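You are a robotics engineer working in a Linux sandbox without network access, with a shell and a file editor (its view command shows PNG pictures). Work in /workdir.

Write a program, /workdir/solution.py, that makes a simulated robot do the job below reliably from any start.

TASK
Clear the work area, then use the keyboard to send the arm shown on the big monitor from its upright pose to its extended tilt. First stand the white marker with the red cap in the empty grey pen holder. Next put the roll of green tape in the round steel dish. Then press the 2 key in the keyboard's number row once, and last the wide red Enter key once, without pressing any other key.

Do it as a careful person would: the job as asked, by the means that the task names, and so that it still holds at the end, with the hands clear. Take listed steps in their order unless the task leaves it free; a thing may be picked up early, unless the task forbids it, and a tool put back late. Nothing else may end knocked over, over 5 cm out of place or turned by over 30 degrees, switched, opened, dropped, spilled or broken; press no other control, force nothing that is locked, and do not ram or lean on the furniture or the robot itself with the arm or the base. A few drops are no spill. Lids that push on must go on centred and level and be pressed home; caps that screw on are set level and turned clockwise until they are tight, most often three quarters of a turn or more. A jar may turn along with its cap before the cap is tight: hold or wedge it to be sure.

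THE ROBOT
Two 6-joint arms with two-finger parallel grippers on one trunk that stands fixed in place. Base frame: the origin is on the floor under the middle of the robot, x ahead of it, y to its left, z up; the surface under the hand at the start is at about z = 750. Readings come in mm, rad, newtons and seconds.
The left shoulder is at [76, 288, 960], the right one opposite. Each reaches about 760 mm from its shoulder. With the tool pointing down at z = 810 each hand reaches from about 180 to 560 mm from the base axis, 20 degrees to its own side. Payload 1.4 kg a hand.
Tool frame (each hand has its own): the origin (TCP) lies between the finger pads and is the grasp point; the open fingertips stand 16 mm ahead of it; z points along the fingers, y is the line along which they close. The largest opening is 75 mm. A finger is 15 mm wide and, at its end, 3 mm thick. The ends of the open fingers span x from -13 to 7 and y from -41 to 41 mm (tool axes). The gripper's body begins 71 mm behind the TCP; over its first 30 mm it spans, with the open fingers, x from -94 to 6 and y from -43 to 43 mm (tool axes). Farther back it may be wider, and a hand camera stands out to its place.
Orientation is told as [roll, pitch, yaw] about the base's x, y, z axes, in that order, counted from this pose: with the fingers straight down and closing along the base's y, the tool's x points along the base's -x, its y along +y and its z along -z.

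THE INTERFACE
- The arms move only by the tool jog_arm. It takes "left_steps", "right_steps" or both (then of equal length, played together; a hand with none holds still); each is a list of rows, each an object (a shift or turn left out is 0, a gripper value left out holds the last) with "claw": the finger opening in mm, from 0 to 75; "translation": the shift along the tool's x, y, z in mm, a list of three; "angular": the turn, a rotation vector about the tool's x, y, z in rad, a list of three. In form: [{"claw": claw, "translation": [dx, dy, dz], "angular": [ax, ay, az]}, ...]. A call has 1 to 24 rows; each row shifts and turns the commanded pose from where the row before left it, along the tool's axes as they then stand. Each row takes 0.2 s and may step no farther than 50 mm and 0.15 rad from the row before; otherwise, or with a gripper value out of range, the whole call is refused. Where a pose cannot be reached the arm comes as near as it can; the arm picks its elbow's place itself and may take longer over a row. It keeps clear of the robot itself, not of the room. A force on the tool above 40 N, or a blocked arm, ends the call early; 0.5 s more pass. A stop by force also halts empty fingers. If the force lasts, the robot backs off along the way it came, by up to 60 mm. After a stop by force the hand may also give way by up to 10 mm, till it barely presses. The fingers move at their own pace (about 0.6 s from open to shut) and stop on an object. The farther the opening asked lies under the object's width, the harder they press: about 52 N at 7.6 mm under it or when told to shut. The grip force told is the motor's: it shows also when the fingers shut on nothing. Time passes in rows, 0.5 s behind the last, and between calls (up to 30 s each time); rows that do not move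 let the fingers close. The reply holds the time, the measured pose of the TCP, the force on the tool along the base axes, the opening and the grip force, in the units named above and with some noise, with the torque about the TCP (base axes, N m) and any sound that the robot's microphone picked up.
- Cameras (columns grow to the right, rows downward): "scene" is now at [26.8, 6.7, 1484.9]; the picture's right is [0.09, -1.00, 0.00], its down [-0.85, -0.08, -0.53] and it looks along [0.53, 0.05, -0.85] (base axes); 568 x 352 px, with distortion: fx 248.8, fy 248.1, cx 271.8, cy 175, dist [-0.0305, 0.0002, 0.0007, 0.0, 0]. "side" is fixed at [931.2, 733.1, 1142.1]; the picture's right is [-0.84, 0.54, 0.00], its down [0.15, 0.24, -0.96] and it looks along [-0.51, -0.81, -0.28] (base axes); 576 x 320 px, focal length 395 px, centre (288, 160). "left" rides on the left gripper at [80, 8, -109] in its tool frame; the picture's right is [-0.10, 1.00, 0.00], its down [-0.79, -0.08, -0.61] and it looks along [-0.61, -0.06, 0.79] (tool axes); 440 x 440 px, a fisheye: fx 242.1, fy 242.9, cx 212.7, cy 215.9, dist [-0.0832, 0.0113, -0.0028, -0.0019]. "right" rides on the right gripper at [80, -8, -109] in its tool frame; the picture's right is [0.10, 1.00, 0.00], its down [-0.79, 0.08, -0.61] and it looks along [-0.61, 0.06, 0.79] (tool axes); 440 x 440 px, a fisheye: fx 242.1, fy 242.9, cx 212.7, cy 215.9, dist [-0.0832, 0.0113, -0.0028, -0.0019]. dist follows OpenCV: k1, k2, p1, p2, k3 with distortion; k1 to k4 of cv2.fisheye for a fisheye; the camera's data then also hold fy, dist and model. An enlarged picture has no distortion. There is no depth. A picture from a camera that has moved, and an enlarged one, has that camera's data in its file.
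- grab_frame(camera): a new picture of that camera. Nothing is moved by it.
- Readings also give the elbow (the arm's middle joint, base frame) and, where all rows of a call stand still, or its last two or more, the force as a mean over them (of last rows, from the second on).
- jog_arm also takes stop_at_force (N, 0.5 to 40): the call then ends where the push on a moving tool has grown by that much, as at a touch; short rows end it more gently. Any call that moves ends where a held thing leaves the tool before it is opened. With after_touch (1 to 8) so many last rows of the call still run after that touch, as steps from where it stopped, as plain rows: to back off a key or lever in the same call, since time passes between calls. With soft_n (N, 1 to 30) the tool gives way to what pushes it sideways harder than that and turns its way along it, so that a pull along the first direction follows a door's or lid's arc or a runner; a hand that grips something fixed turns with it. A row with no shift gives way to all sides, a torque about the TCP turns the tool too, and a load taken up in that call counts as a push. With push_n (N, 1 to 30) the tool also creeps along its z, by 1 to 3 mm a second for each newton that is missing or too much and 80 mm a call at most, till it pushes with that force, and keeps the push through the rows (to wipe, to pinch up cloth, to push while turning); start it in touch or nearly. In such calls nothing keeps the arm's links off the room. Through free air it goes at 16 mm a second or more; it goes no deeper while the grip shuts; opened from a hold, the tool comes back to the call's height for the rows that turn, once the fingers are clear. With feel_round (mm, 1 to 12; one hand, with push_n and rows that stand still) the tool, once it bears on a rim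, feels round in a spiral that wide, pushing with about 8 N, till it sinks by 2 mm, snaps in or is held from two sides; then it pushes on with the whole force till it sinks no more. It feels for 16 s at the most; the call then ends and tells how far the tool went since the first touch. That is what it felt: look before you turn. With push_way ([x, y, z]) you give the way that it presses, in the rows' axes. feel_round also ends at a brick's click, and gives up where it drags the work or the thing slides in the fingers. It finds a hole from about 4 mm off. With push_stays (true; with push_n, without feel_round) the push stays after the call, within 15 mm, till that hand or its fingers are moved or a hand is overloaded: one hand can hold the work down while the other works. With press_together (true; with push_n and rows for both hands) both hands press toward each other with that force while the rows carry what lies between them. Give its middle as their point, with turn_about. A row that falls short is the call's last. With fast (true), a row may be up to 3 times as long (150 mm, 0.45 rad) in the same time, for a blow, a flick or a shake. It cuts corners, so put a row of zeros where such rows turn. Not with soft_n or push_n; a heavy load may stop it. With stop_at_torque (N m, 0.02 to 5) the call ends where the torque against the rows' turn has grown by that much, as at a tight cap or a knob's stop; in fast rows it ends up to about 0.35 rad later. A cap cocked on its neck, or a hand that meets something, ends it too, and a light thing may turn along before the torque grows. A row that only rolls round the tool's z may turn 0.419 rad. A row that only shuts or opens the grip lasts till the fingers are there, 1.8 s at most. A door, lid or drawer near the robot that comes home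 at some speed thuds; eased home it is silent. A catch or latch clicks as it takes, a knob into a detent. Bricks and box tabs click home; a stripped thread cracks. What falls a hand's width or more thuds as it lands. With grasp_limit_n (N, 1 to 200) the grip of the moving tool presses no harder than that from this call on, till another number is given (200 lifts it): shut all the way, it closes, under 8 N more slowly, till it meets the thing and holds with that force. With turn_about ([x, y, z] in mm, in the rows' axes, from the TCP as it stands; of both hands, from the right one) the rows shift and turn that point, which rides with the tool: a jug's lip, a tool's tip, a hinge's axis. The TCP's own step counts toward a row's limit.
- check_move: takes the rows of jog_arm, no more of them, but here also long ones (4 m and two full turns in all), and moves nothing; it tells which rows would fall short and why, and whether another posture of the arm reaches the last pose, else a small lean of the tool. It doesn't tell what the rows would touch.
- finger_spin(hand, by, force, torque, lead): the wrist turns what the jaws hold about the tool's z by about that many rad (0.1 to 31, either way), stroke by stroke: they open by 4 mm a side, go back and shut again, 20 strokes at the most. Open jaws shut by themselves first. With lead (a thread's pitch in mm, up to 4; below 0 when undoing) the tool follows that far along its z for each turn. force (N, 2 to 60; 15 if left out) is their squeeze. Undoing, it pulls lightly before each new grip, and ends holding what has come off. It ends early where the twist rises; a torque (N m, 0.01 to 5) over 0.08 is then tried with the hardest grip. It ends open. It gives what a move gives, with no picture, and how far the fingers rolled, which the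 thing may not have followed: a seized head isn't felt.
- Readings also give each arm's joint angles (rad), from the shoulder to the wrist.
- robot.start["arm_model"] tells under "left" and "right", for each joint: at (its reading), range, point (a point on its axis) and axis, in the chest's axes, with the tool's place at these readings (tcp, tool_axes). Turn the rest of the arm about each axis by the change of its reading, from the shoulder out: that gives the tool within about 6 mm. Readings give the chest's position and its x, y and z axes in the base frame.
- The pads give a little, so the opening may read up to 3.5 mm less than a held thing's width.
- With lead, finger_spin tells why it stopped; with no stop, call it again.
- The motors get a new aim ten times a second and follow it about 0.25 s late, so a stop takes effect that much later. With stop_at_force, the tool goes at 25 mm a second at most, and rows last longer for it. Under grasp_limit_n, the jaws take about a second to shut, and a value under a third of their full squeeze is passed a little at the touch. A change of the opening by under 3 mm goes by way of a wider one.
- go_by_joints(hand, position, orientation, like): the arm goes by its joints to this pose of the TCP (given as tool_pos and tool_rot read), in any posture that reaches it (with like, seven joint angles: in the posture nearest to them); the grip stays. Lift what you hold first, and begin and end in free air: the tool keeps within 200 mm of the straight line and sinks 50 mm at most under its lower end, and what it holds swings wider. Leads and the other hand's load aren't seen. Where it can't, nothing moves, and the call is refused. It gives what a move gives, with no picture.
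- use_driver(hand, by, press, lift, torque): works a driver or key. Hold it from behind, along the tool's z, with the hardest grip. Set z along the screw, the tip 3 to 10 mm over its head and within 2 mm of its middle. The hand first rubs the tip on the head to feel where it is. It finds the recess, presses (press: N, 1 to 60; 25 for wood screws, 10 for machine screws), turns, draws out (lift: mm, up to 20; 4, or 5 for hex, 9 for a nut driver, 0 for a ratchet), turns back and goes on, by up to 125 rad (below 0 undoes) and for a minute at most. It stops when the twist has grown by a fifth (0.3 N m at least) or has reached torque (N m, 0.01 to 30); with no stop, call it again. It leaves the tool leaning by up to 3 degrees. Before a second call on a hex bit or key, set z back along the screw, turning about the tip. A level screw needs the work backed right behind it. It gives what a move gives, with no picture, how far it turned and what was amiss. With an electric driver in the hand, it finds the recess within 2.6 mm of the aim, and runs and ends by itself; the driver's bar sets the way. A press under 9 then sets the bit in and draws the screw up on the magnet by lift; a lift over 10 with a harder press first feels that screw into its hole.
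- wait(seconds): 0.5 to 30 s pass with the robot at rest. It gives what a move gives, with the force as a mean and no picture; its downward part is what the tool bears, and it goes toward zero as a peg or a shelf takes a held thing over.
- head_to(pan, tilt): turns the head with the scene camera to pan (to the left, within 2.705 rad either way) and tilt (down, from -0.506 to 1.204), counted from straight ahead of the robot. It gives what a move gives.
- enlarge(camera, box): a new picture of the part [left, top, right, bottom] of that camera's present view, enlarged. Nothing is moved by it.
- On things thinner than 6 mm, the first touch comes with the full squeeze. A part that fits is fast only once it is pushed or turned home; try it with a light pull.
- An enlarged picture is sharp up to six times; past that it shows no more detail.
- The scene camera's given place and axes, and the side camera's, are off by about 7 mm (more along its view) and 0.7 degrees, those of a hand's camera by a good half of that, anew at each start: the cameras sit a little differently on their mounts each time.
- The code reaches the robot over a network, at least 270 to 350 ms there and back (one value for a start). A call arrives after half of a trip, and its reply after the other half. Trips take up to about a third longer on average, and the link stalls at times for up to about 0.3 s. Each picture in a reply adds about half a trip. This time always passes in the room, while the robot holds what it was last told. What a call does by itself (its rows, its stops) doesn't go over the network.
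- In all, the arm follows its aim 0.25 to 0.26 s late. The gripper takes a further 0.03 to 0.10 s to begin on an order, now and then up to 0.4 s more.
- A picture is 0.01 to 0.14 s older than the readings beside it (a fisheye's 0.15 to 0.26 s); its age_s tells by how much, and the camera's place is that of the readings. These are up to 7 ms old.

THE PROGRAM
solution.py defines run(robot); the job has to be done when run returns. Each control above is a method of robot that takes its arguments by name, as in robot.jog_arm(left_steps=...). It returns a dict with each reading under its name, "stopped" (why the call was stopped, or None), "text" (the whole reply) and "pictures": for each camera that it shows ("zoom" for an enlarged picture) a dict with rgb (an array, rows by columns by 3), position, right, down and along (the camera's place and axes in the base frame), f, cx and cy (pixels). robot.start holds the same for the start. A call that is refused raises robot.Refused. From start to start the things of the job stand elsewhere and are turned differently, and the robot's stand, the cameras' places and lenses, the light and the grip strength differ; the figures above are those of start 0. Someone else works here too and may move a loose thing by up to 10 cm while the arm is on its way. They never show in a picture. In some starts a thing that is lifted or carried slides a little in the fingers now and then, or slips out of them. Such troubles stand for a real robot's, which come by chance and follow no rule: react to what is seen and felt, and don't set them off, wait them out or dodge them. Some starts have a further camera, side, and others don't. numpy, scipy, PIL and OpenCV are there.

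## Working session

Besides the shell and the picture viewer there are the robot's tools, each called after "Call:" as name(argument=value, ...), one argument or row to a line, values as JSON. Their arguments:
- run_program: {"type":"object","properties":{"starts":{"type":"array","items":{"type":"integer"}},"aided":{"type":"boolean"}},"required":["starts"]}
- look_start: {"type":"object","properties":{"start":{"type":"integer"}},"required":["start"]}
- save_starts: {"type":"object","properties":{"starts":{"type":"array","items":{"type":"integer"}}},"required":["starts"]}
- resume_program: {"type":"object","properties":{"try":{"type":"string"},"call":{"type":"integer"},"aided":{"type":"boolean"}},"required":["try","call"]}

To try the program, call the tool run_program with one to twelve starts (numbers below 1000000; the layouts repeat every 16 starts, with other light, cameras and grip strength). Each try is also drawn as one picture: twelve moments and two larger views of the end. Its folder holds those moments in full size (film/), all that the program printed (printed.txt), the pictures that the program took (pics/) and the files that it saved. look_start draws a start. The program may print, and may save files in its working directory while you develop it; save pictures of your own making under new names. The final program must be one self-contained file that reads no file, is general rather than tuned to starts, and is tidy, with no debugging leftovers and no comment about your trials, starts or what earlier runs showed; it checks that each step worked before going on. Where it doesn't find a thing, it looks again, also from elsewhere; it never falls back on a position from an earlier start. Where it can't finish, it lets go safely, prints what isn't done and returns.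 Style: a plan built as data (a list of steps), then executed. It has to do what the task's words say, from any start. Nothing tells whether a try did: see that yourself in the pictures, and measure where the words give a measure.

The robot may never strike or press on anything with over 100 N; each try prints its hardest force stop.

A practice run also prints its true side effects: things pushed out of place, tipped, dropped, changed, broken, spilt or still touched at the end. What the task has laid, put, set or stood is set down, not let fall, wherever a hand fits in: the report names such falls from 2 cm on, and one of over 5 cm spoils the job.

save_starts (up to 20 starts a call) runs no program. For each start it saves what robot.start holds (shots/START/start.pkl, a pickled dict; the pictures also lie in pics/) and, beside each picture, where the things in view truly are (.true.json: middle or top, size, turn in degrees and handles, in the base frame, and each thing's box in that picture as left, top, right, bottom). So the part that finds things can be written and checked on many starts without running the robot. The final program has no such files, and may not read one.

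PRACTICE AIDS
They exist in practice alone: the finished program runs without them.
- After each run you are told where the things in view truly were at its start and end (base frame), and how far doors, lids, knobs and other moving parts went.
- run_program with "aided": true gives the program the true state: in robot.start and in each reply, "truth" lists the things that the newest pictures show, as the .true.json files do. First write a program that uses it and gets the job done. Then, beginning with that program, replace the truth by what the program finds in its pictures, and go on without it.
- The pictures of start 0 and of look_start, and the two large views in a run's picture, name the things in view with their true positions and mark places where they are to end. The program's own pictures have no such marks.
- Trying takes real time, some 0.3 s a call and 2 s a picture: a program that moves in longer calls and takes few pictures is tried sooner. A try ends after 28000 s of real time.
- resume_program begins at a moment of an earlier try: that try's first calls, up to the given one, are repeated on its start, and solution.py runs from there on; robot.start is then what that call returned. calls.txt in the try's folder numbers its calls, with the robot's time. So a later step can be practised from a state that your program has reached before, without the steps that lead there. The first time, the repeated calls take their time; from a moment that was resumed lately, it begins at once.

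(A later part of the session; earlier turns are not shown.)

View /workdir/pics/m.png

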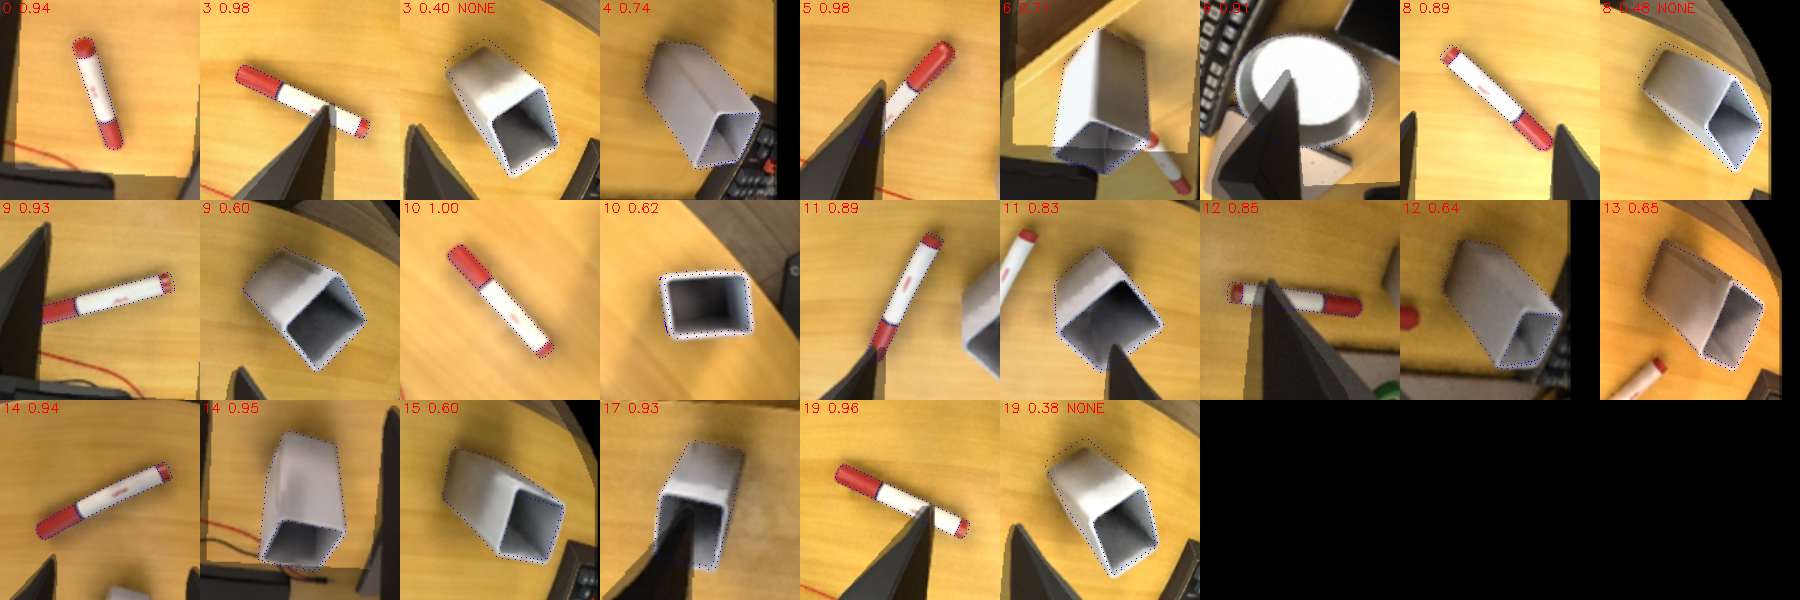

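```bash
cd /workdir && ls -la . src dev runs && cat src/a_geometry.py
```

```text
.:
total 48
drwxr-xr-x  8 agent agent 4096 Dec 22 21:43 .
drwxr-xr-x 22 root  root  4096 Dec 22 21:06 ..
drwxr-xr-x  3 agent agent 4096 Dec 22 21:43 dev
-rw-r--r--  1 agent agent 1354 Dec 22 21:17 kin0.py
-rw-r--r--  1 agent agent  679 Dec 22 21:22 mont.py
drwxr-xr-x  2 agent agent 4096 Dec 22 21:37 pics
drwxr-xr-x  9 agent agent 4096 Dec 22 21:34 runs
drwxr-xr-x 22 agent agent 4096 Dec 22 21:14 shots
-rw-r--r--  1 agent agent 2353 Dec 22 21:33 solution.py
drwxr-xr-x  2 agent agent 4096 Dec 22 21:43 src
drwxr-xr-x  3 agent agent 4096 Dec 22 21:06 start0
-rw-r--r--  1 agent agent  245 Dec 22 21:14 truth.py

dev:
total 660
drwxr-xr-x 3 agent agent   4096 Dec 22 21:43 .
drwxr-xr-x 8 agent agent   4096 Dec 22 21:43 ..
drwxr-xr-x 2 agent agent   4096 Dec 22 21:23 __pycache__
-rw-r--r-- 1 agent agent   1500 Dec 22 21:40 a1.py
-rw-r--r-- 1 agent agent   4941 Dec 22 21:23 base.py
-rw-r--r-- 1 agent agent 626092 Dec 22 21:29 cal.pkl
-rw-r--r-- 1 agent agent    792 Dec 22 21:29 cal.py
-rw-r--r-- 1 agent agent   1649 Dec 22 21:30 fit.py
-rw-r--r-- 1 agent agent   1533 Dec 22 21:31 fit2.py
-rw-r--r-- 1 agent agent   4318 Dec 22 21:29 kb.py
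-rw-r--r-- 1 agent agent   2491 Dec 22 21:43 t_find.py

runs:
total 36
drwxr-xr-x 9 agent agent 4096 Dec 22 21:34 .
drwxr-xr-x 8 agent agent 4096 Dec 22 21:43 ..
drwxr-xr-x 4 agent agent 4096 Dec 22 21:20 002_start1
drwxr-xr-x 4 agent agent 4096 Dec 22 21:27 003_start1
drwxr-xr-x 4 agent agent 4096 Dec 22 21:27 003_start10
drwxr-xr-x 4 agent agent 4096 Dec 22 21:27 003_start12
drwxr-xr-x 4 agent agent 4096 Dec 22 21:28 003_start6
drwxr-xr-x 4 agent agent 4096 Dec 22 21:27 003_start7
drwxr-xr-x 4 agent agent 4096 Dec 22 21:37 004_start1

src:
total 40
drwxr-xr-x 2 agent agent  4096 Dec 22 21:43 .
drwxr-xr-x 8 agent agent  4096 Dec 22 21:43 ..
-rw-r--r-- 1 agent agent  6628 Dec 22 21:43 a_geometry.py
-rw-r--r-- 1 agent agent 21415 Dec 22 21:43 b_vision.py
"""Stand the marker in the pen holder, put the tape in the dish, then press 2 and Enter.

The arms' readings are degrees off, so each arm is calibrated on the spot: its camera
reads the keyboard's legends and sees its own fingertips, and a Kalman filter holds the
errors of joints and cameras together with the places of the things. Grips and paths are
chosen against a collision model, and every step is checked in a picture.

Lengths are in mm, angles in rad, and poses are 4x4 matrices in the base frame.
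"""
from dataclasses import dataclass
from typing import Callable

import cv2
import numpy as np
from scipy.optimize import least_squares
from scipy.spatial.transform import Rotation

DESK_Z = 750.0
X, Y, Z = np.eye(3)
TOOL_DOWN = np.diag([-1.0, 1.0, -1.0, 1.0])


class Setback(Exception):
    """An attempt went wrong; the step may be tried again."""


class Unfinished(Exception):
    """The job cannot be carried on."""


# ---------------------------------------------------------------- geometry

def norm(v):
    return np.linalg.norm(v, axis=-1)


def unit(v):
    return v / (norm(v)[..., None] + 1e-12)


def vectors(x, y, z):
    return np.stack(np.broadcast_arrays(x, y, z), -1).astype(float)


def shift(offset):
    """The pose, or poses, of a pure translation."""
    pose = np.tile(np.eye(4), np.shape(offset)[:-1] + (1, 1))
    pose[..., :3, 3] = offset
    return pose


def turn(axis, angle=1.0):
    """The pose, or poses, of a turn by the rotation vector axis * angle."""
    vector = np.asarray(angle, float)[..., None] * axis
    pose = shift(np.zeros_like(vector))
    matrices = Rotation.from_rotvec(vector.reshape(-1, 3)).as_matrix()
    pose[..., :3, :3] = matrices.reshape(vector.shape + (3,))
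    return pose


def nudge(x):
    """The pose of a shift x[:3] and a rotation vector x[3:]."""
    return shift(x[..., :3]) @ turn(x[..., 3:])


def inverse(pose):
    return np.linalg.inv(pose)


def rotation_vector(pose):
    return Rotation.from_matrix(pose[..., :3, :3]).as_rotvec()


def carry(pose, points):
    """Points moved by a pose, or a list of points moved by each of several poses."""
    origin = pose[..., :3, 3]
    moved = np.asarray(points, float) @ np.swapaxes(pose[..., :3, :3], -1, -2)
    return moved + (origin if pose.ndim == 2 else origin[..., None, :])


def heading(pose):
    return np.arctan2(pose[1, 0], pose[0, 0])


def full_turn(count):
    return np.arange(count) * 2 * np.pi / count


def circle(radius, z, count=36):
    return vectors(radius * np.cos(full_turn(count)), radius * np.sin(full_turn(count)), z)


def grid(xs, ys, zs):
    return np.stack(np.meshgrid(xs, ys, zs), -1).reshape(-1, 3).astype(float)


def box_distance(points, low, high):
    beyond = np.maximum(np.subtract(low, points), np.subtract(points, high))
    return norm(np.maximum(beyond, 0)) + np.minimum(beyond.max(-1), 0)


def segment_distance(points, start, end):
    along = end - start
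    share = ((points - start) * along).sum(-1) / (along * along).sum(-1)
    return norm(points - start - np.clip(share, 0, 1)[..., None] * along)


# ---------------------------------------------------------------- the robot's body

SIDES = {"left": 1, "right": -1}
JOINT_PLACES = np.array([(0, 0, 0), (20, 0, 0), (0, 0, 264), (-60, 0, 245), (0, 0, 74), (0, 0, 0)])
JOINT_AXES = np.array([Z, Y, Y, Y, X, Z])
WRIST_TO_TCP = np.array([44.0, 0.0, 166.3])
JOINT_LOW = np.array([-2.4, -0.9, 0.58, -1.48, -1.42, -2.0])
JOINT_HIGH = np.array([2.4, 1.9, 2.8, 1.48, 1.42, 2.0])
SHELF = (-90, -445, 785), (175, 445, 855)
WIDE_OPEN = 75.0
PINCH = np.array([0.0, 0.0, 9.5])  # the point between the pads at which things are held


def arm_root(side):
    return np.array([60.0, 300.0 * SIDES[side], 960.0])


def link_poses(side, joints):
    """The poses of an arm's six links and, last, of its tool."""
    poses = [shift(arm_root(side))]
    for i in range(6):
        poses.append(poses[-1] @ shift(JOINT_PLACES[i]) @ turn(JOINT_AXES[i], joints[..., i]))
    return poses[1:] + [poses[-1] @ shift(WRIST_TO_TCP)]


def forward(side, joints):
    return link_poses(side, joints)[-1]


def solve_joints(side, tool):
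    """Elbow-up joint angles for tool poses; NaN where they lie out of reach."""
    wrist = (tool @ shift(-WRIST_TO_TCP))[..., :3, 3] - arm_root(side)
    swing = np.arctan2(wrist[..., 1], wrist[..., 0])
    in_plane = turn(Z, -swing) @ tool
    yaw = -np.arcsin(np.clip(in_plane[..., 1, 2], -1, 1))
    pitch = np.arctan2(in_plane[..., 0, 2], in_plane[..., 2, 2]) % (2 * np.pi)
    rest = turn(X, -yaw) @ turn(Y, -pitch) @ in_plane
    roll = np.arctan2(rest[..., 1, 0], rest[..., 0, 0])
    offset, upper, fore, last = norm(JOINT_PLACES[1:5])
    out = norm(wrist[..., :2]) - offset - last * np.sin(pitch)
    up = wrist[..., 2] - last * np.cos(pitch)
    cosine = (out ** 2 + up ** 2 - upper ** 2 - fore ** 2) / (2 * upper * fore)
    bend = np.arccos(np.where(np.abs(cosine) <= 1, cosine, np.nan))
    shoulder = np.arctan2(out, up) - np.arctan2(fore * np.sin(bend), upper + fore * cosine)
    elbow = bend - np.arctan2(JOINT_PLACES[3, 0], JOINT_PLACES[3, 2])
    return np.stack([swing, shoulder, elbow, pitch - shoulder - elbow, yaw, roll], -1)


def joint_room(joints):
    """How far each joint is from its nearer limit; negative where out of reach."""
    return np.nan_to_num(np.minimum(joints - JOINT_LOW, JOINT_HIGH - joints), nan=-1.0)


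def balls(centres, radius):
    centres = np.reshape(centres, (-1, 3))
    return np.c_[centres, np.full(len(centres), float(radius))]


def body_parts(side, opening):
    """The arm as groups of balls: name -> (index into link_poses, rows of x, y, z, radius)."""
    finger = [(14.5, -5.5, 1.5), (6, -12, 2.5), (-4, -20, 3.5), (-14, -26, 6),
              (-28, -34, 9.5), (-46, -52, 13.5), (-62, -83, 13.5)]
    parts = {name: (6, np.vstack([balls(grid(np.linspace(back, 7 - r, 3), sign * (opening / 2 + r), z), r)
                                  for z, back, r in finger]))
             for name, sign in (("finger", 1), ("thumb", -1))}
    lens = np.array([88, 9 * SIDES[side], -120])
    return {**parts,
            "camera": (6, np.vstack([balls(lens, 18), balls(lens * [(0.25, 0.25, 1), (0.6, 0.6, 1)], 10)])),
            "palm": (6, balls(grid([-78, -44, -10], [-27, 0, 27], -76), 19)),
            "motor": (6, np.vstack([balls(grid(-44, 0, [-110, -140, -170]), 33), balls([-84, 0, -100], 18)])),
            "wrist": (3, balls([(-66, 0, 74), (-20, 0, 20)], 47)),
            "forearm": (2, balls(grid(-55, 0, np.linspace(45, 245, 5)), 42)),
            "upper arm": (1, balls(grid(0, 0, np.linspace(0, 264, 6)), 48))}
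```

```bash
cd /workdir && cat src/b_vision.py
```

```text
# ---------------------------------------------------------------- pictures

# Weights on log(red, green, blue) that tell a colour from its surroundings.
RED = np.array([1.0, -1.6, 0.6])
GREEN = np.array([-1.3, 1.3, 0.0])
GREY = np.array([-0.4, -0.6, 1.0])
DARK = np.array([-0.4, -0.4, -0.4])


def ramp(values, low, high):
    return np.clip((values - low) / (high - low), 0, 1).astype(np.float32)


def is_red(logs):
    return ramp(logs @ RED, 0.25, 0.5) * ramp(logs[..., 0], 3.8, 4.2)


def is_green(logs):
    return ramp(logs @ GREEN, 0.12, 0.35) * ramp(logs[..., 1] - logs[..., 2], 0.08, 0.22)


def is_grey(logs):
    return ramp(logs @ GREY, -0.55, -0.25) * ramp(logs.mean(-1), 3.4, 3.9)


def is_wood(logs):
    return ramp(logs @ GREY, -0.25, -0.45) * (1 - is_red(logs)) * (1 - is_green(logs))


def stated_pose(picture):
    axes = np.transpose([picture["right"], picture["down"], picture["along"]])
    return shift(picture["position"]) @ turn(Rotation.from_matrix(axes).as_rotvec())


class View:
    """A picture with its lens; locate() gives the camera's pose as now believed."""

    def __init__(self, picture, camera, locate):
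        self.camera, self.locate, self.pose = camera, locate, locate()
        self.rgb = np.asarray(picture["rgb"], np.float32)
        self.logs = np.log(cv2.GaussianBlur(self.rgb, (0, 0), 0.8) + 15)
        self.focal = np.array([picture["f"], picture.get("fy", picture["f"])])
        self.centre = np.array([picture["cx"], picture["cy"]]) - 0.5
        self.fisheye = picture.get("model") == "fisheye"
        self.dist = picture.get("dist")
        self.clear = np.zeros(self.rgb.shape[:2], np.float32)
        self.clear[2:-2, 2:-2] = 1
        if self.fisheye:
            rows, columns = np.indices(self.clear.shape)
            self.clear[np.hypot(columns - self.centre[0], rows - self.centre[1]) > 0.98 * self.focal[0]] = 0

    @property
    def eye(self):
        return self.pose[:3, 3]

    def pixels(self, points):
        local = carry(inverse(self.pose), points)
        if self.fisheye:
            off_axis = norm(local[..., :2]) + 1e-9
            angle = np.arctan2(off_axis, local[..., 2])
            gain = np.polyval([*self.dist[::-1], 1], np.minimum(angle, 1.25) ** 2)
            return local[..., :2] * (angle * gain / off_axis)[..., None] * self.focal + self.centre
        flat = local[..., :2] / np.maximum(local[..., 2:], 10)
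        if self.dist is not None:
            k1, k2, p1, p2, k3 = self.dist
            near = np.clip(flat, -2, 2)
            r2 = (near ** 2).sum(-1, keepdims=True)
            flat = flat * (np.polyval([k3, k2, k1, 1], r2) + 2 * near @ [[p2], [p1]]) + r2 * [p2, p1]
        return flat * self.focal + self.centre

    def rays(self, pixels):
        """Directions through pixels of an enlarged picture, which has no distortion."""
        flat = (np.asarray(pixels) - self.centre) / self.focal
        return unit(vectors(flat[..., 0], flat[..., 1], 1)) @ self.pose[:3, :3].T

    def scale(self, point):
        """Pixels per mm at a point."""
        return self.focal[0] / norm(point - self.eye)

    def sample(self, image, points):
        return read_pixels(image, self.pixels(points))

    def shows(self, points):
        return self.sample(self.clear, points) > 0.99

    def hide(self, points):
        """Marks the convex outline of the points as blocking the view."""
        points = points[carry(inverse(self.pose), points)[:, 2] > 10]
        if len(points) > 2:
            cv2.fillConvexPoly(self.clear, cv2.convexHull(self.pixels(points).astype(np.int32)), 0)


def read_pixels(image, pixels):
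    where = pixels.astype(np.float32).reshape(len(pixels), -1, 2)
    values = cv2.remap(image, where, None, cv2.INTER_LINEAR, borderMode=cv2.BORDER_REPLICATE)
    return values.reshape(pixels.shape[:-1] + image.shape[2:])


def peak_offset(before, peak, after):
    """Where a parabola through three equally spaced values has its top."""
    return np.clip(0.5 * (before - after) / (before + after - 2 * peak - 1e-9), -0.5, 0.5)


def find_spots(view, colour, z, rings, around, radius, count):
    """Points at height z where a colour fills the ring rings[:2] but not rings[2:], best first."""
    cell = 3.0
    steps = np.arange(-radius - rings[3], radius + rings[3], cell)
    plane = vectors(around[0] + steps[:, None], around[1] + steps, z)
    chart = view.sample(colour(view.logs) * view.clear, plane)
    span = np.arange(-(rings[3] // cell), rings[3] // cell + 1) * cell
    distance = np.hypot(span[:, None], span)
    inner, outer = ((low <= distance) & (distance <= high) for low, high in (rings[:2], rings[2:]))
    score = cv2.filter2D(chart, -1, inner / inner.sum() - outer / outer.sum())
    score[np.hypot(steps[:, None], steps) > radius] = 0
    spots = []
    while len(spots) < count and score.max() > 0.15:
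        row, column = np.unravel_index(score.argmax(), score.shape)
        spots.append(plane[row, column])
        cv2.circle(score, (int(column), int(row)), int(35 / cell), 0, -1)
    return spots


# ---------------------------------------------------------------- the loose things

MARKER_HALF, MARKER_RADIUS, CAP_FROM, PLUG_TO = 67.5, 8.7, 22.5, -58.5
HOLDER_HALF = np.array([29.7, 24.8, 47.0])
TAPE_RADIUS, TAPE_HALF, CORE_RADIUS = 31.0, 9.5, 20.0
DISH_RADIUS, DISH_FLOOR_RADIUS, DISH_HEIGHT = 73.5, 63.0, 41.5
FLOOR_THICKNESS = 3.0


def silhouette(corners, eye):
    """The closed line that bounds a convex body around the origin as seen from the eye."""
    ahead = unit(-eye)
    across = np.linalg.svd(ahead[None])[2][1:]
    flat = (corners - eye) @ across.T / ((corners - eye) @ ahead)[:, None]
    return closed(corners[cv2.convexHull(flat.astype(np.float32), returnPoints=False).ravel()])


def closed(line):
    return np.vstack([line, line[:1]])


def border(line, inside, colour, count):
    """Samples of a colour border: rows of place, next place, a point inside and its colour."""
    run = np.r_[0, np.cumsum(norm(np.diff(line, axis=0)))]
    marks = (np.arange(count) + 0.5) * run[-1] / count
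    places = [np.transpose([np.interp(marks + step, run, part) for part in line.T]) for step in (0, 0.5)]
    return np.stack(np.broadcast_arrays(*places, inside, colour), 1)


def rounded_box(half, radius, z):
    arc = carry(turn(Z, np.pi / 16), circle(radius, z, 16))
    return arc + np.sign(arc) * [half[0] - radius, half[1] - radius, 0]


def marker_borders(eye):
    ring = circle(MARKER_RADIUS, 0, 16)[:, ::-1]
    ends = np.vstack([ring * size + X * sign * (MARKER_HALF - back)
                      for sign in (1, -1) for size, back in ((1, 2), (0.8, 0))])
    outline = border(silhouette(ends, eye), np.zeros(3), RED, 76)
    barrel = (PLUG_TO < outline[:, 0, 0]) & (outline[:, 0, 0] < CAP_FROM)
    outline[barrel, 3] = GREY
    facing = np.arctan2(eye[2], eye[1]) + np.linspace(-0.9, 0.9, 7)
    arc = MARKER_RADIUS * vectors(0, np.cos(facing), np.sin(facing))
    seams = [border(arc + X * x, X * np.sign(x) * 90, RED, 7) for x in (CAP_FROM, PLUG_TO)]
    return np.concatenate([outline, *seams])


def holder_borders(eye):
    top = HOLDER_HALF[2]
    body = np.vstack([rounded_box(HOLDER_HALF, 6, z) for z in (top, -top)])
    mouth = closed(rounded_box(HOLDER_HALF - 2.8, 3.5, top))
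    return np.concatenate([border(silhouette(body, eye), np.zeros(3), GREY, 60), border(mouth, Z * top, DARK, 40)])


def tape_borders(eye):
    body = np.vstack([circle(TAPE_RADIUS, z) for z in (TAPE_HALF, -TAPE_HALF)])
    face = np.copysign(TAPE_HALF, eye[2])
    return np.concatenate([border(silhouette(body, eye), np.zeros(3), GREEN, 54),
                           border(closed(circle(CORE_RADIUS, face)), Z * face, -GREEN, 26)])


def dish_borders(eye):
    return border(closed(circle(DISH_RADIUS, 0, 72)), np.zeros(3), GREY, 80)


@dataclass(frozen=True, eq=False)
class Thing:
    """What a loose thing looks like. Its origin is its middle; the dish's lies in its rim."""
    name: str
    height: float       # of the origin over the surface that it rests on
    borders: Callable   # its colour borders, given the eye in its own frame
    colour: Callable    # the colour by which it is spotted ...
    spot: tuple         # ... at this point of it ...
    rings: tuple        # ... with these radii for find_spots
    headings: tuple     # the turns from which its outline is fitted
    size: float         # the radius of a ball that holds it
    least_match: float  # the share of its borders that must be seen


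MARKER = Thing("marker", 9.0, marker_borders, is_red, (45, 0, 0), (0, 11, 27, 36), tuple(full_turn(24)), 70, 0.55)
HOLDER = Thing("pen holder", HOLDER_HALF[2], holder_borders, is_grey, (0, 0, 8), (0, 34, 52, 66),
               tuple(full_turn(6) / 2), 62, 0.6)
TAPE = Thing("tape", TAPE_HALF, tape_borders, is_green, (0, 0, 4), (19, 32, 40, 48), (0,), 35, 0.6)
DISH = Thing("dish", DISH_HEIGHT, dish_borders, is_grey, (0, 0, 0), (58, 72, 76, 84), (0,), 78, 0.5)


def trace_borders(view, thing, pose, reach):
    """Seeks each border of a thing within reach pixels of where the pose puts it.

    Gives the visible samples with their normals in the picture, where along these the
    border was seen and how clearly, and the share of the samples that is visible.
    """
    samples = thing.borders(carry(inverse(pose), view.eye))
    here, onward, inside = np.swapaxes(view.pixels(carry(pose, samples[:, :3])), 0, 1)
    normals = unit(onward - here)[:, ::-1] * [1, -1]
    normals *= np.sign(((here - inside) * normals).sum(1))[:, None]
    steps = np.arange(-reach - 2.5, reach + 3)
    lines = here[:, None] + steps[:, None] * normals[:, None]
    clear = read_pixels(view.clear, lines) > 0.99
    clear = clear[:, :-3] & clear[:, 3:]
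    logs = read_pixels(view.logs, lines)
    change = logs[:, :-3] - logs[:, 3:]
    contrast = ((change * samples[:, None, 3]).sum(2) + 0.1 * norm(change)) * clear
    offsets = np.arange(-reach, reach + 1)
    best = (contrast[:, 1:-1] * (1 - 0.3 * (offsets / reach) ** 2)).argmax(1)
    before, peak, after = (contrast[np.arange(len(best)), best + i] for i in range(3))
    seen_at = (here * normals).sum(1) + offsets[best] + peak_offset(before, peak, after)
    shown = clear[:, reach + 1]
    return samples[shown, 0], normals[shown], seen_at[shown], ramp(peak[shown], 0.06, 0.16), shown.mean()


def fit_outline(view, thing, start, frame, slack, reaches=(12, 8, 5, 3, 3), least_shown=0.45):
    """Moves a thing by a nudge in the frame, of about slack, till it fits the picture.

    Gives the pose and the share of the visible borders that agree with it.
    """
    def posed(x):
        return frame @ nudge(x * slack) @ inverse(frame) @ start

    scale = view.scale(start[:3, 3])
    x, match = np.zeros(6), 0.0
    for reach in reaches:
        reach = max(4, round(reach * scale))
        points, normals, seen_at, clarity, shown = trace_borders(view, thing, posed(x), reach)
        if shown < least_shown:
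            return start, 0.0
        trials = x + 0.01 * np.vstack([np.zeros(6), np.eye(6)])
        drawn_at = (view.pixels(carry(posed(trials), points)) * normals).sum(-1)
        slopes = (drawn_at[1:] - drawn_at[0]).T / 0.01
        target = seen_at - drawn_at[0] + slopes @ x
        for tolerance in reach * np.array([1, 0.5, 0.3, 0.2]):
            weighted = slopes.T * clarity / (1 + ((target - slopes @ x) / tolerance) ** 2) ** 2
            x = np.linalg.solve(weighted @ slopes + np.eye(6) * (reach / 2) ** 2, weighted @ target)
        match = np.mean(clarity * (np.abs(target - slopes @ x) < max(1.3, scale)))
    return posed(x), match if np.abs(x).max() < 4 else 0.0


def find_resting(view, thing, around, radius, surface_z=DESK_Z):
    """The pose of a thing that rests within radius of a point, or None."""
    slack = np.array([20, 20, 12, 0, 0, 0.3])
    z = surface_z + thing.height + thing.spot[2]
    fits = []
    for spot in find_spots(view, thing.colour, z, thing.rings, around, radius, 4):
        starts = shift(spot) @ turn(Z, thing.headings) @ shift(np.negative(thing.spot))
        rough = [fit_outline(view, thing, start, start, slack, (16, 10, 6)) for start in starts]
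        rough.sort(key=lambda fit: -fit[1])
        fits += [fit_outline(view, thing, pose, pose, slack) for pose, _ in rough[:3]]
        if max(match for _, match in fits) > thing.least_match + 0.2:
            break
    fits = [(pose, match) for pose, match in fits
            if match >= thing.least_match and abs(pose[2, 3] - surface_z - thing.height) < 45]
    return max(fits, key=lambda fit: fit[1])[0] if fits else None


# ---------------------------------------------------------------- the keyboard

# The keyboard's frame lies on the floor under the 2 key, x along the rows, y to the back.
KEY_PITCH = 19.0
KEYBOARD_BOX = (-64, -116, 700), (316, 43, 794)
CHART_CORNER, CHART_SIZE = np.array([-70, 50]), np.array([390, 150])
BEIGE, SLATE, SCARLET = (160, 150, 135), (75, 75, 80), (235, 75, 55)


def key_run(colour, legends, width=1.0):
    return [(legend.strip("_"), width, colour) for legend in legends.split()]


def key_gap(width):
    return [("", width, None)]


KEY_ROWS = [
    (-76, 785.0, key_run(SLATE, "Ctrl Fn Alt", 1.25) + key_run(BEIGE, "_", 6.25)
     + key_run(SLATE, "Alt Sys Menu Ctrl", 1.25) + key_gap(0.25) + key_run(SLATE, "Left Down Right")),
    (-57, 785.8, key_run(SLATE, "Shift", 2.25) + key_run(BEIGE, "Z X C V B N M _ _ _")
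     + key_run(SLATE, "Shift", 2.75) + key_gap(1.25) + key_run(SLATE, "Up")),
    (-38, 787.0, key_run(SLATE, "Caps", 1.75) + key_run(BEIGE, "A S D F G H J K L _ _")
     + key_run(SCARLET, "Enter", 2.25)),
    (-19, 788.8, key_run(SLATE, "Tab", 1.5) + key_run(BEIGE, "Q W E R T Y U I O P _ _")
     + key_run(SLATE, "_", 1.5) + key_gap(0.25) + key_run(SLATE, "Del End PgDn")),
    (0, 790.8, key_run(BEIGE, "_ 1 2 3 4 5 6 7 8 9 0 _ _") + key_run(SLATE, "Back", 2)
     + key_gap(0.25) + key_run(SLATE, "Ins Home PgUp")),
    (24.7, 792.8, key_run(SCARLET, "Esc") + key_gap(1) + key_run(BEIGE, "F1 F2 F3 F4") + key_gap(0.5)
     + key_run(SLATE, "F5 F6 F7 F8") + key_gap(0.5) + key_run(BEIGE, "F9 F10 F11 F12")
     + key_gap(0.25) + key_run(SLATE, "Prt Scr Pause")),
]


def list_keys():
    """Yields each key's legend, the middle of its top, its width and its colour."""
    for y, z, row in KEY_ROWS:
        left = -2.5
        for legend, width, colour in row:
            if colour:
                yield legend, np.array([(left + width / 2) * KEY_PITCH, y, z]), width * KEY_PITCH, colour
            left += width


KEY_TOPS = {legend: top for legend, top, _, _ in list_keys()}
LETTER_KEYS = np.array([top for legend, top, _, _ in list_keys() if len(legend) == 1])
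LEGIBLE_KEYS = np.array([top for legend, top, width, _ in list_keys() if 0 < len(legend) <= width / 5.5])


def on_keys(x, y):
    return vectors(x, y, np.interp(y, [row[0] for row in KEY_ROWS], [row[1] for row in KEY_ROWS]))


def chart_window(top, half, detail, margin=0):
    """The slice around a key in a chart of the keyboard with detail pixels per mm."""
    left, upper = np.round(((top[:2] - CHART_CORNER) * [1, -1] - half) * detail).astype(int)
    width, height = np.round(2 * (np.array(half) + margin) * detail).astype(int)
    return np.s_[upper:upper + height, left:left + width]


def draw_keyboard(detail=8):
    chart = np.full((*CHART_SIZE[::-1] * detail, 3), 25, np.float32)
    for legend, top, width, colour in list_keys():
        chart[chart_window(top, (width / 2 - 1, 8.5), detail)] = np.multiply(colour, 0.5)
        chart[chart_window(top, (width / 2 - 3.3, 6.5), detail)] = colour
        if legend:
            ink = np.zeros((200, 700), np.uint8)
            cv2.putText(ink, legend, (20, 130), cv2.FONT_HERSHEY_SIMPLEX, 4, 255, 17, cv2.LINE_AA)
            x, y, w, h = cv2.boundingRect(ink)
            room = (8.2, 8.2) if len(legend) == 1 else (0.53 * width, 7)
            half = np.round(min(room[0] / w, room[1] / h) * np.array([w, h]) * detail / 2).astype(int)
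            ink = cv2.resize(ink[y:y + h, x:x + w], (2 * half).tolist(), interpolation=cv2.INTER_AREA)
            patch = chart[chart_window(top, half / detail, detail)]
            patch += ink[..., None] / 255 * ((200 if colour == SLATE else 40) - patch)
    return chart


def key_pattern(chart, detail):
    shade = cv2.GaussianBlur(chart @ np.float32([0.63, 0.04, 0.33]), (0, 0), 0.6 * detail)
    return shade - cv2.GaussianBlur(shade, (0, 0), 6 * detail)


class KeyboardFinder:
    """Finds the keyboard in pictures by comparing them with a drawing of its keys."""

    def __init__(self):
        drawing = draw_keyboard()
        charts = {detail: cv2.resize(drawing, (CHART_SIZE * detail).tolist(), interpolation=cv2.INTER_AREA)
                  for detail in (1, 2)}
        self.patterns = {detail: key_pattern(chart, detail) for detail, chart in charts.items()}
        coarse = np.s_[18:136:8, 24:368:8]
        self.coarse_points = self.chart_points(1, 0)[coarse].reshape(-1, 3)
        self.coarse_colours = cv2.GaussianBlur(charts[1], (0, 0), 6)[coarse].reshape(-1, 3)

    @staticmethod
    def chart_points(detail, margin):
        x, y = ((np.arange((size + 2 * margin) * detail) + 0.5) / detail - margin for size in CHART_SIZE)
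        return on_keys(CHART_CORNER[0] + x, CHART_CORNER[1] - y[:, None])

    def guesses(self, view):
        """Rough poses of the keyboard, best first, taking each red spot for the Enter key."""
        def signature(colours):
            shade, redness = colours.mean(-1), colours[..., 0] - 1.6 * colours[..., 1] + 0.6 * colours[..., 2]
            return unit(np.concatenate([part - part.mean(-1, keepdims=True) for part in (shade, 2 * redness)], -1))

        enter = KEY_TOPS["Enter"]
        scored = []
        for spot in find_spots(view, is_red, enter[2], (0, 10, 27, 36), np.zeros(2), 1000, 10):
            blurred = cv2.GaussianBlur(view.rgb, (0, 0), 5 * view.scale(spot))
            spots = spot + grid([-6, 0, 6], [-6, 0, 6], 0)
            poses = (shift(spots)[:, None] @ turn(Z, full_turn(120)) @ shift(-enter)).reshape(-1, 4, 4)
            likeness = signature(view.sample(blurred, carry(poses, self.coarse_points))) @ signature(self.coarse_colours)
            scored.append((likeness.max(), poses[likeness.argmax()]))
        return [pose for likeness, pose in sorted(scored, key=lambda pair: -pair[0])[:2] if likeness > 0.45]

    def pattern_seen(self, view, pose, detail, margin):
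        return key_pattern(view.sample(view.rgb, carry(pose, self.chart_points(detail, margin))), detail)

    def match_keys(self, view, pose, detail, margin, half, least):
        """Pairs key tops with the places, in the keyboard's frame, at which they appear."""
        seen = self.pattern_seen(view, pose, detail, margin)
        pairs = []
        for top in LEGIBLE_KEYS[view.shows(carry(pose, LEGIBLE_KEYS))]:
            score = cv2.matchTemplate(seen[chart_window(top, half, detail, margin)],
                                      self.patterns[detail][chart_window(top, half, detail)], cv2.TM_CCOEFF_NORMED)
            row, column = np.unravel_index(score.argmax(), score.shape)
            if score.max() > least and 0 < min(row, column) and max(row, column) < len(score) - 1:
                right = (column + peak_offset(*score[row, column - 1:column + 2])) / detail - margin
                down = (row + peak_offset(*score[row - 1:row + 2, column])) / detail - margin
                pairs.append((top, on_keys(top[0] + right, top[1] - down)))
        return np.reshape(pairs, (-1, 2, 3)).swapaxes(0, 1)

    def legends_agree(self, view, pose):
        """Whether most letters look more like their own legend than like the others."""
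        seen = self.pattern_seen(view, pose, 2, 0)
        found, drawn = (np.array([pattern[chart_window(top, (5, 5), 2)].ravel() for top in LETTER_KEYS])
                        for pattern in (seen, self.patterns[2]))
        likeness = unit(found - found.mean(1, keepdims=True)) @ unit(drawn - drawn.mean(1, keepdims=True)).T
        read = (likeness > np.diag(likeness)[:, None]).sum(1) < 2
        shown = view.shows(carry(pose, LETTER_KEYS))
        return (read & shown).sum() >= max(6, 0.45 * shown.sum())

    def track(self, view, start, doubt):
        """Key tops and the directions in which the camera sees them, with the keyboard's pose.

        The start may be off by doubt mm. Gives None unless the legends confirm the fit.
        """
        def posed(x):
            return view.pose @ nudge(x * [20, 20, 20, 0.1, 0.1, 0.1]) @ inverse(view.pose) @ start

        def misfit(x):
            return np.r_[(unit(carry(posed(x), tops) - view.eye) - rays).ravel() * 2 * view.focal[0], x]

        x = np.zeros(6)
        for stage in ((1, doubt, (22, 15), 0.4), (1, 8, (15, 12), 0.4), (2, 3, (6, 6), 0.5), (2, 2, (6, 6), 0.6)):
            tops, places = self.match_keys(view, posed(x), *stage)
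            if len(tops) < 10:
                return None
            agree = cv2.findHomography(tops[:, :2].copy(), places[:, :2].copy(), cv2.RANSAC, 2.5)[1].ravel() > 0
            if agree.sum() < 8:
                return None
            tops, rays = tops[agree], unit(carry(posed(x), places[agree]) - view.eye)
            x = least_squares(misfit, x, loss="soft_l1").x
        return (tops, rays @ view.pose[:3, :3], posed(x)) if self.legends_agree(view, posed(x)) else None
```

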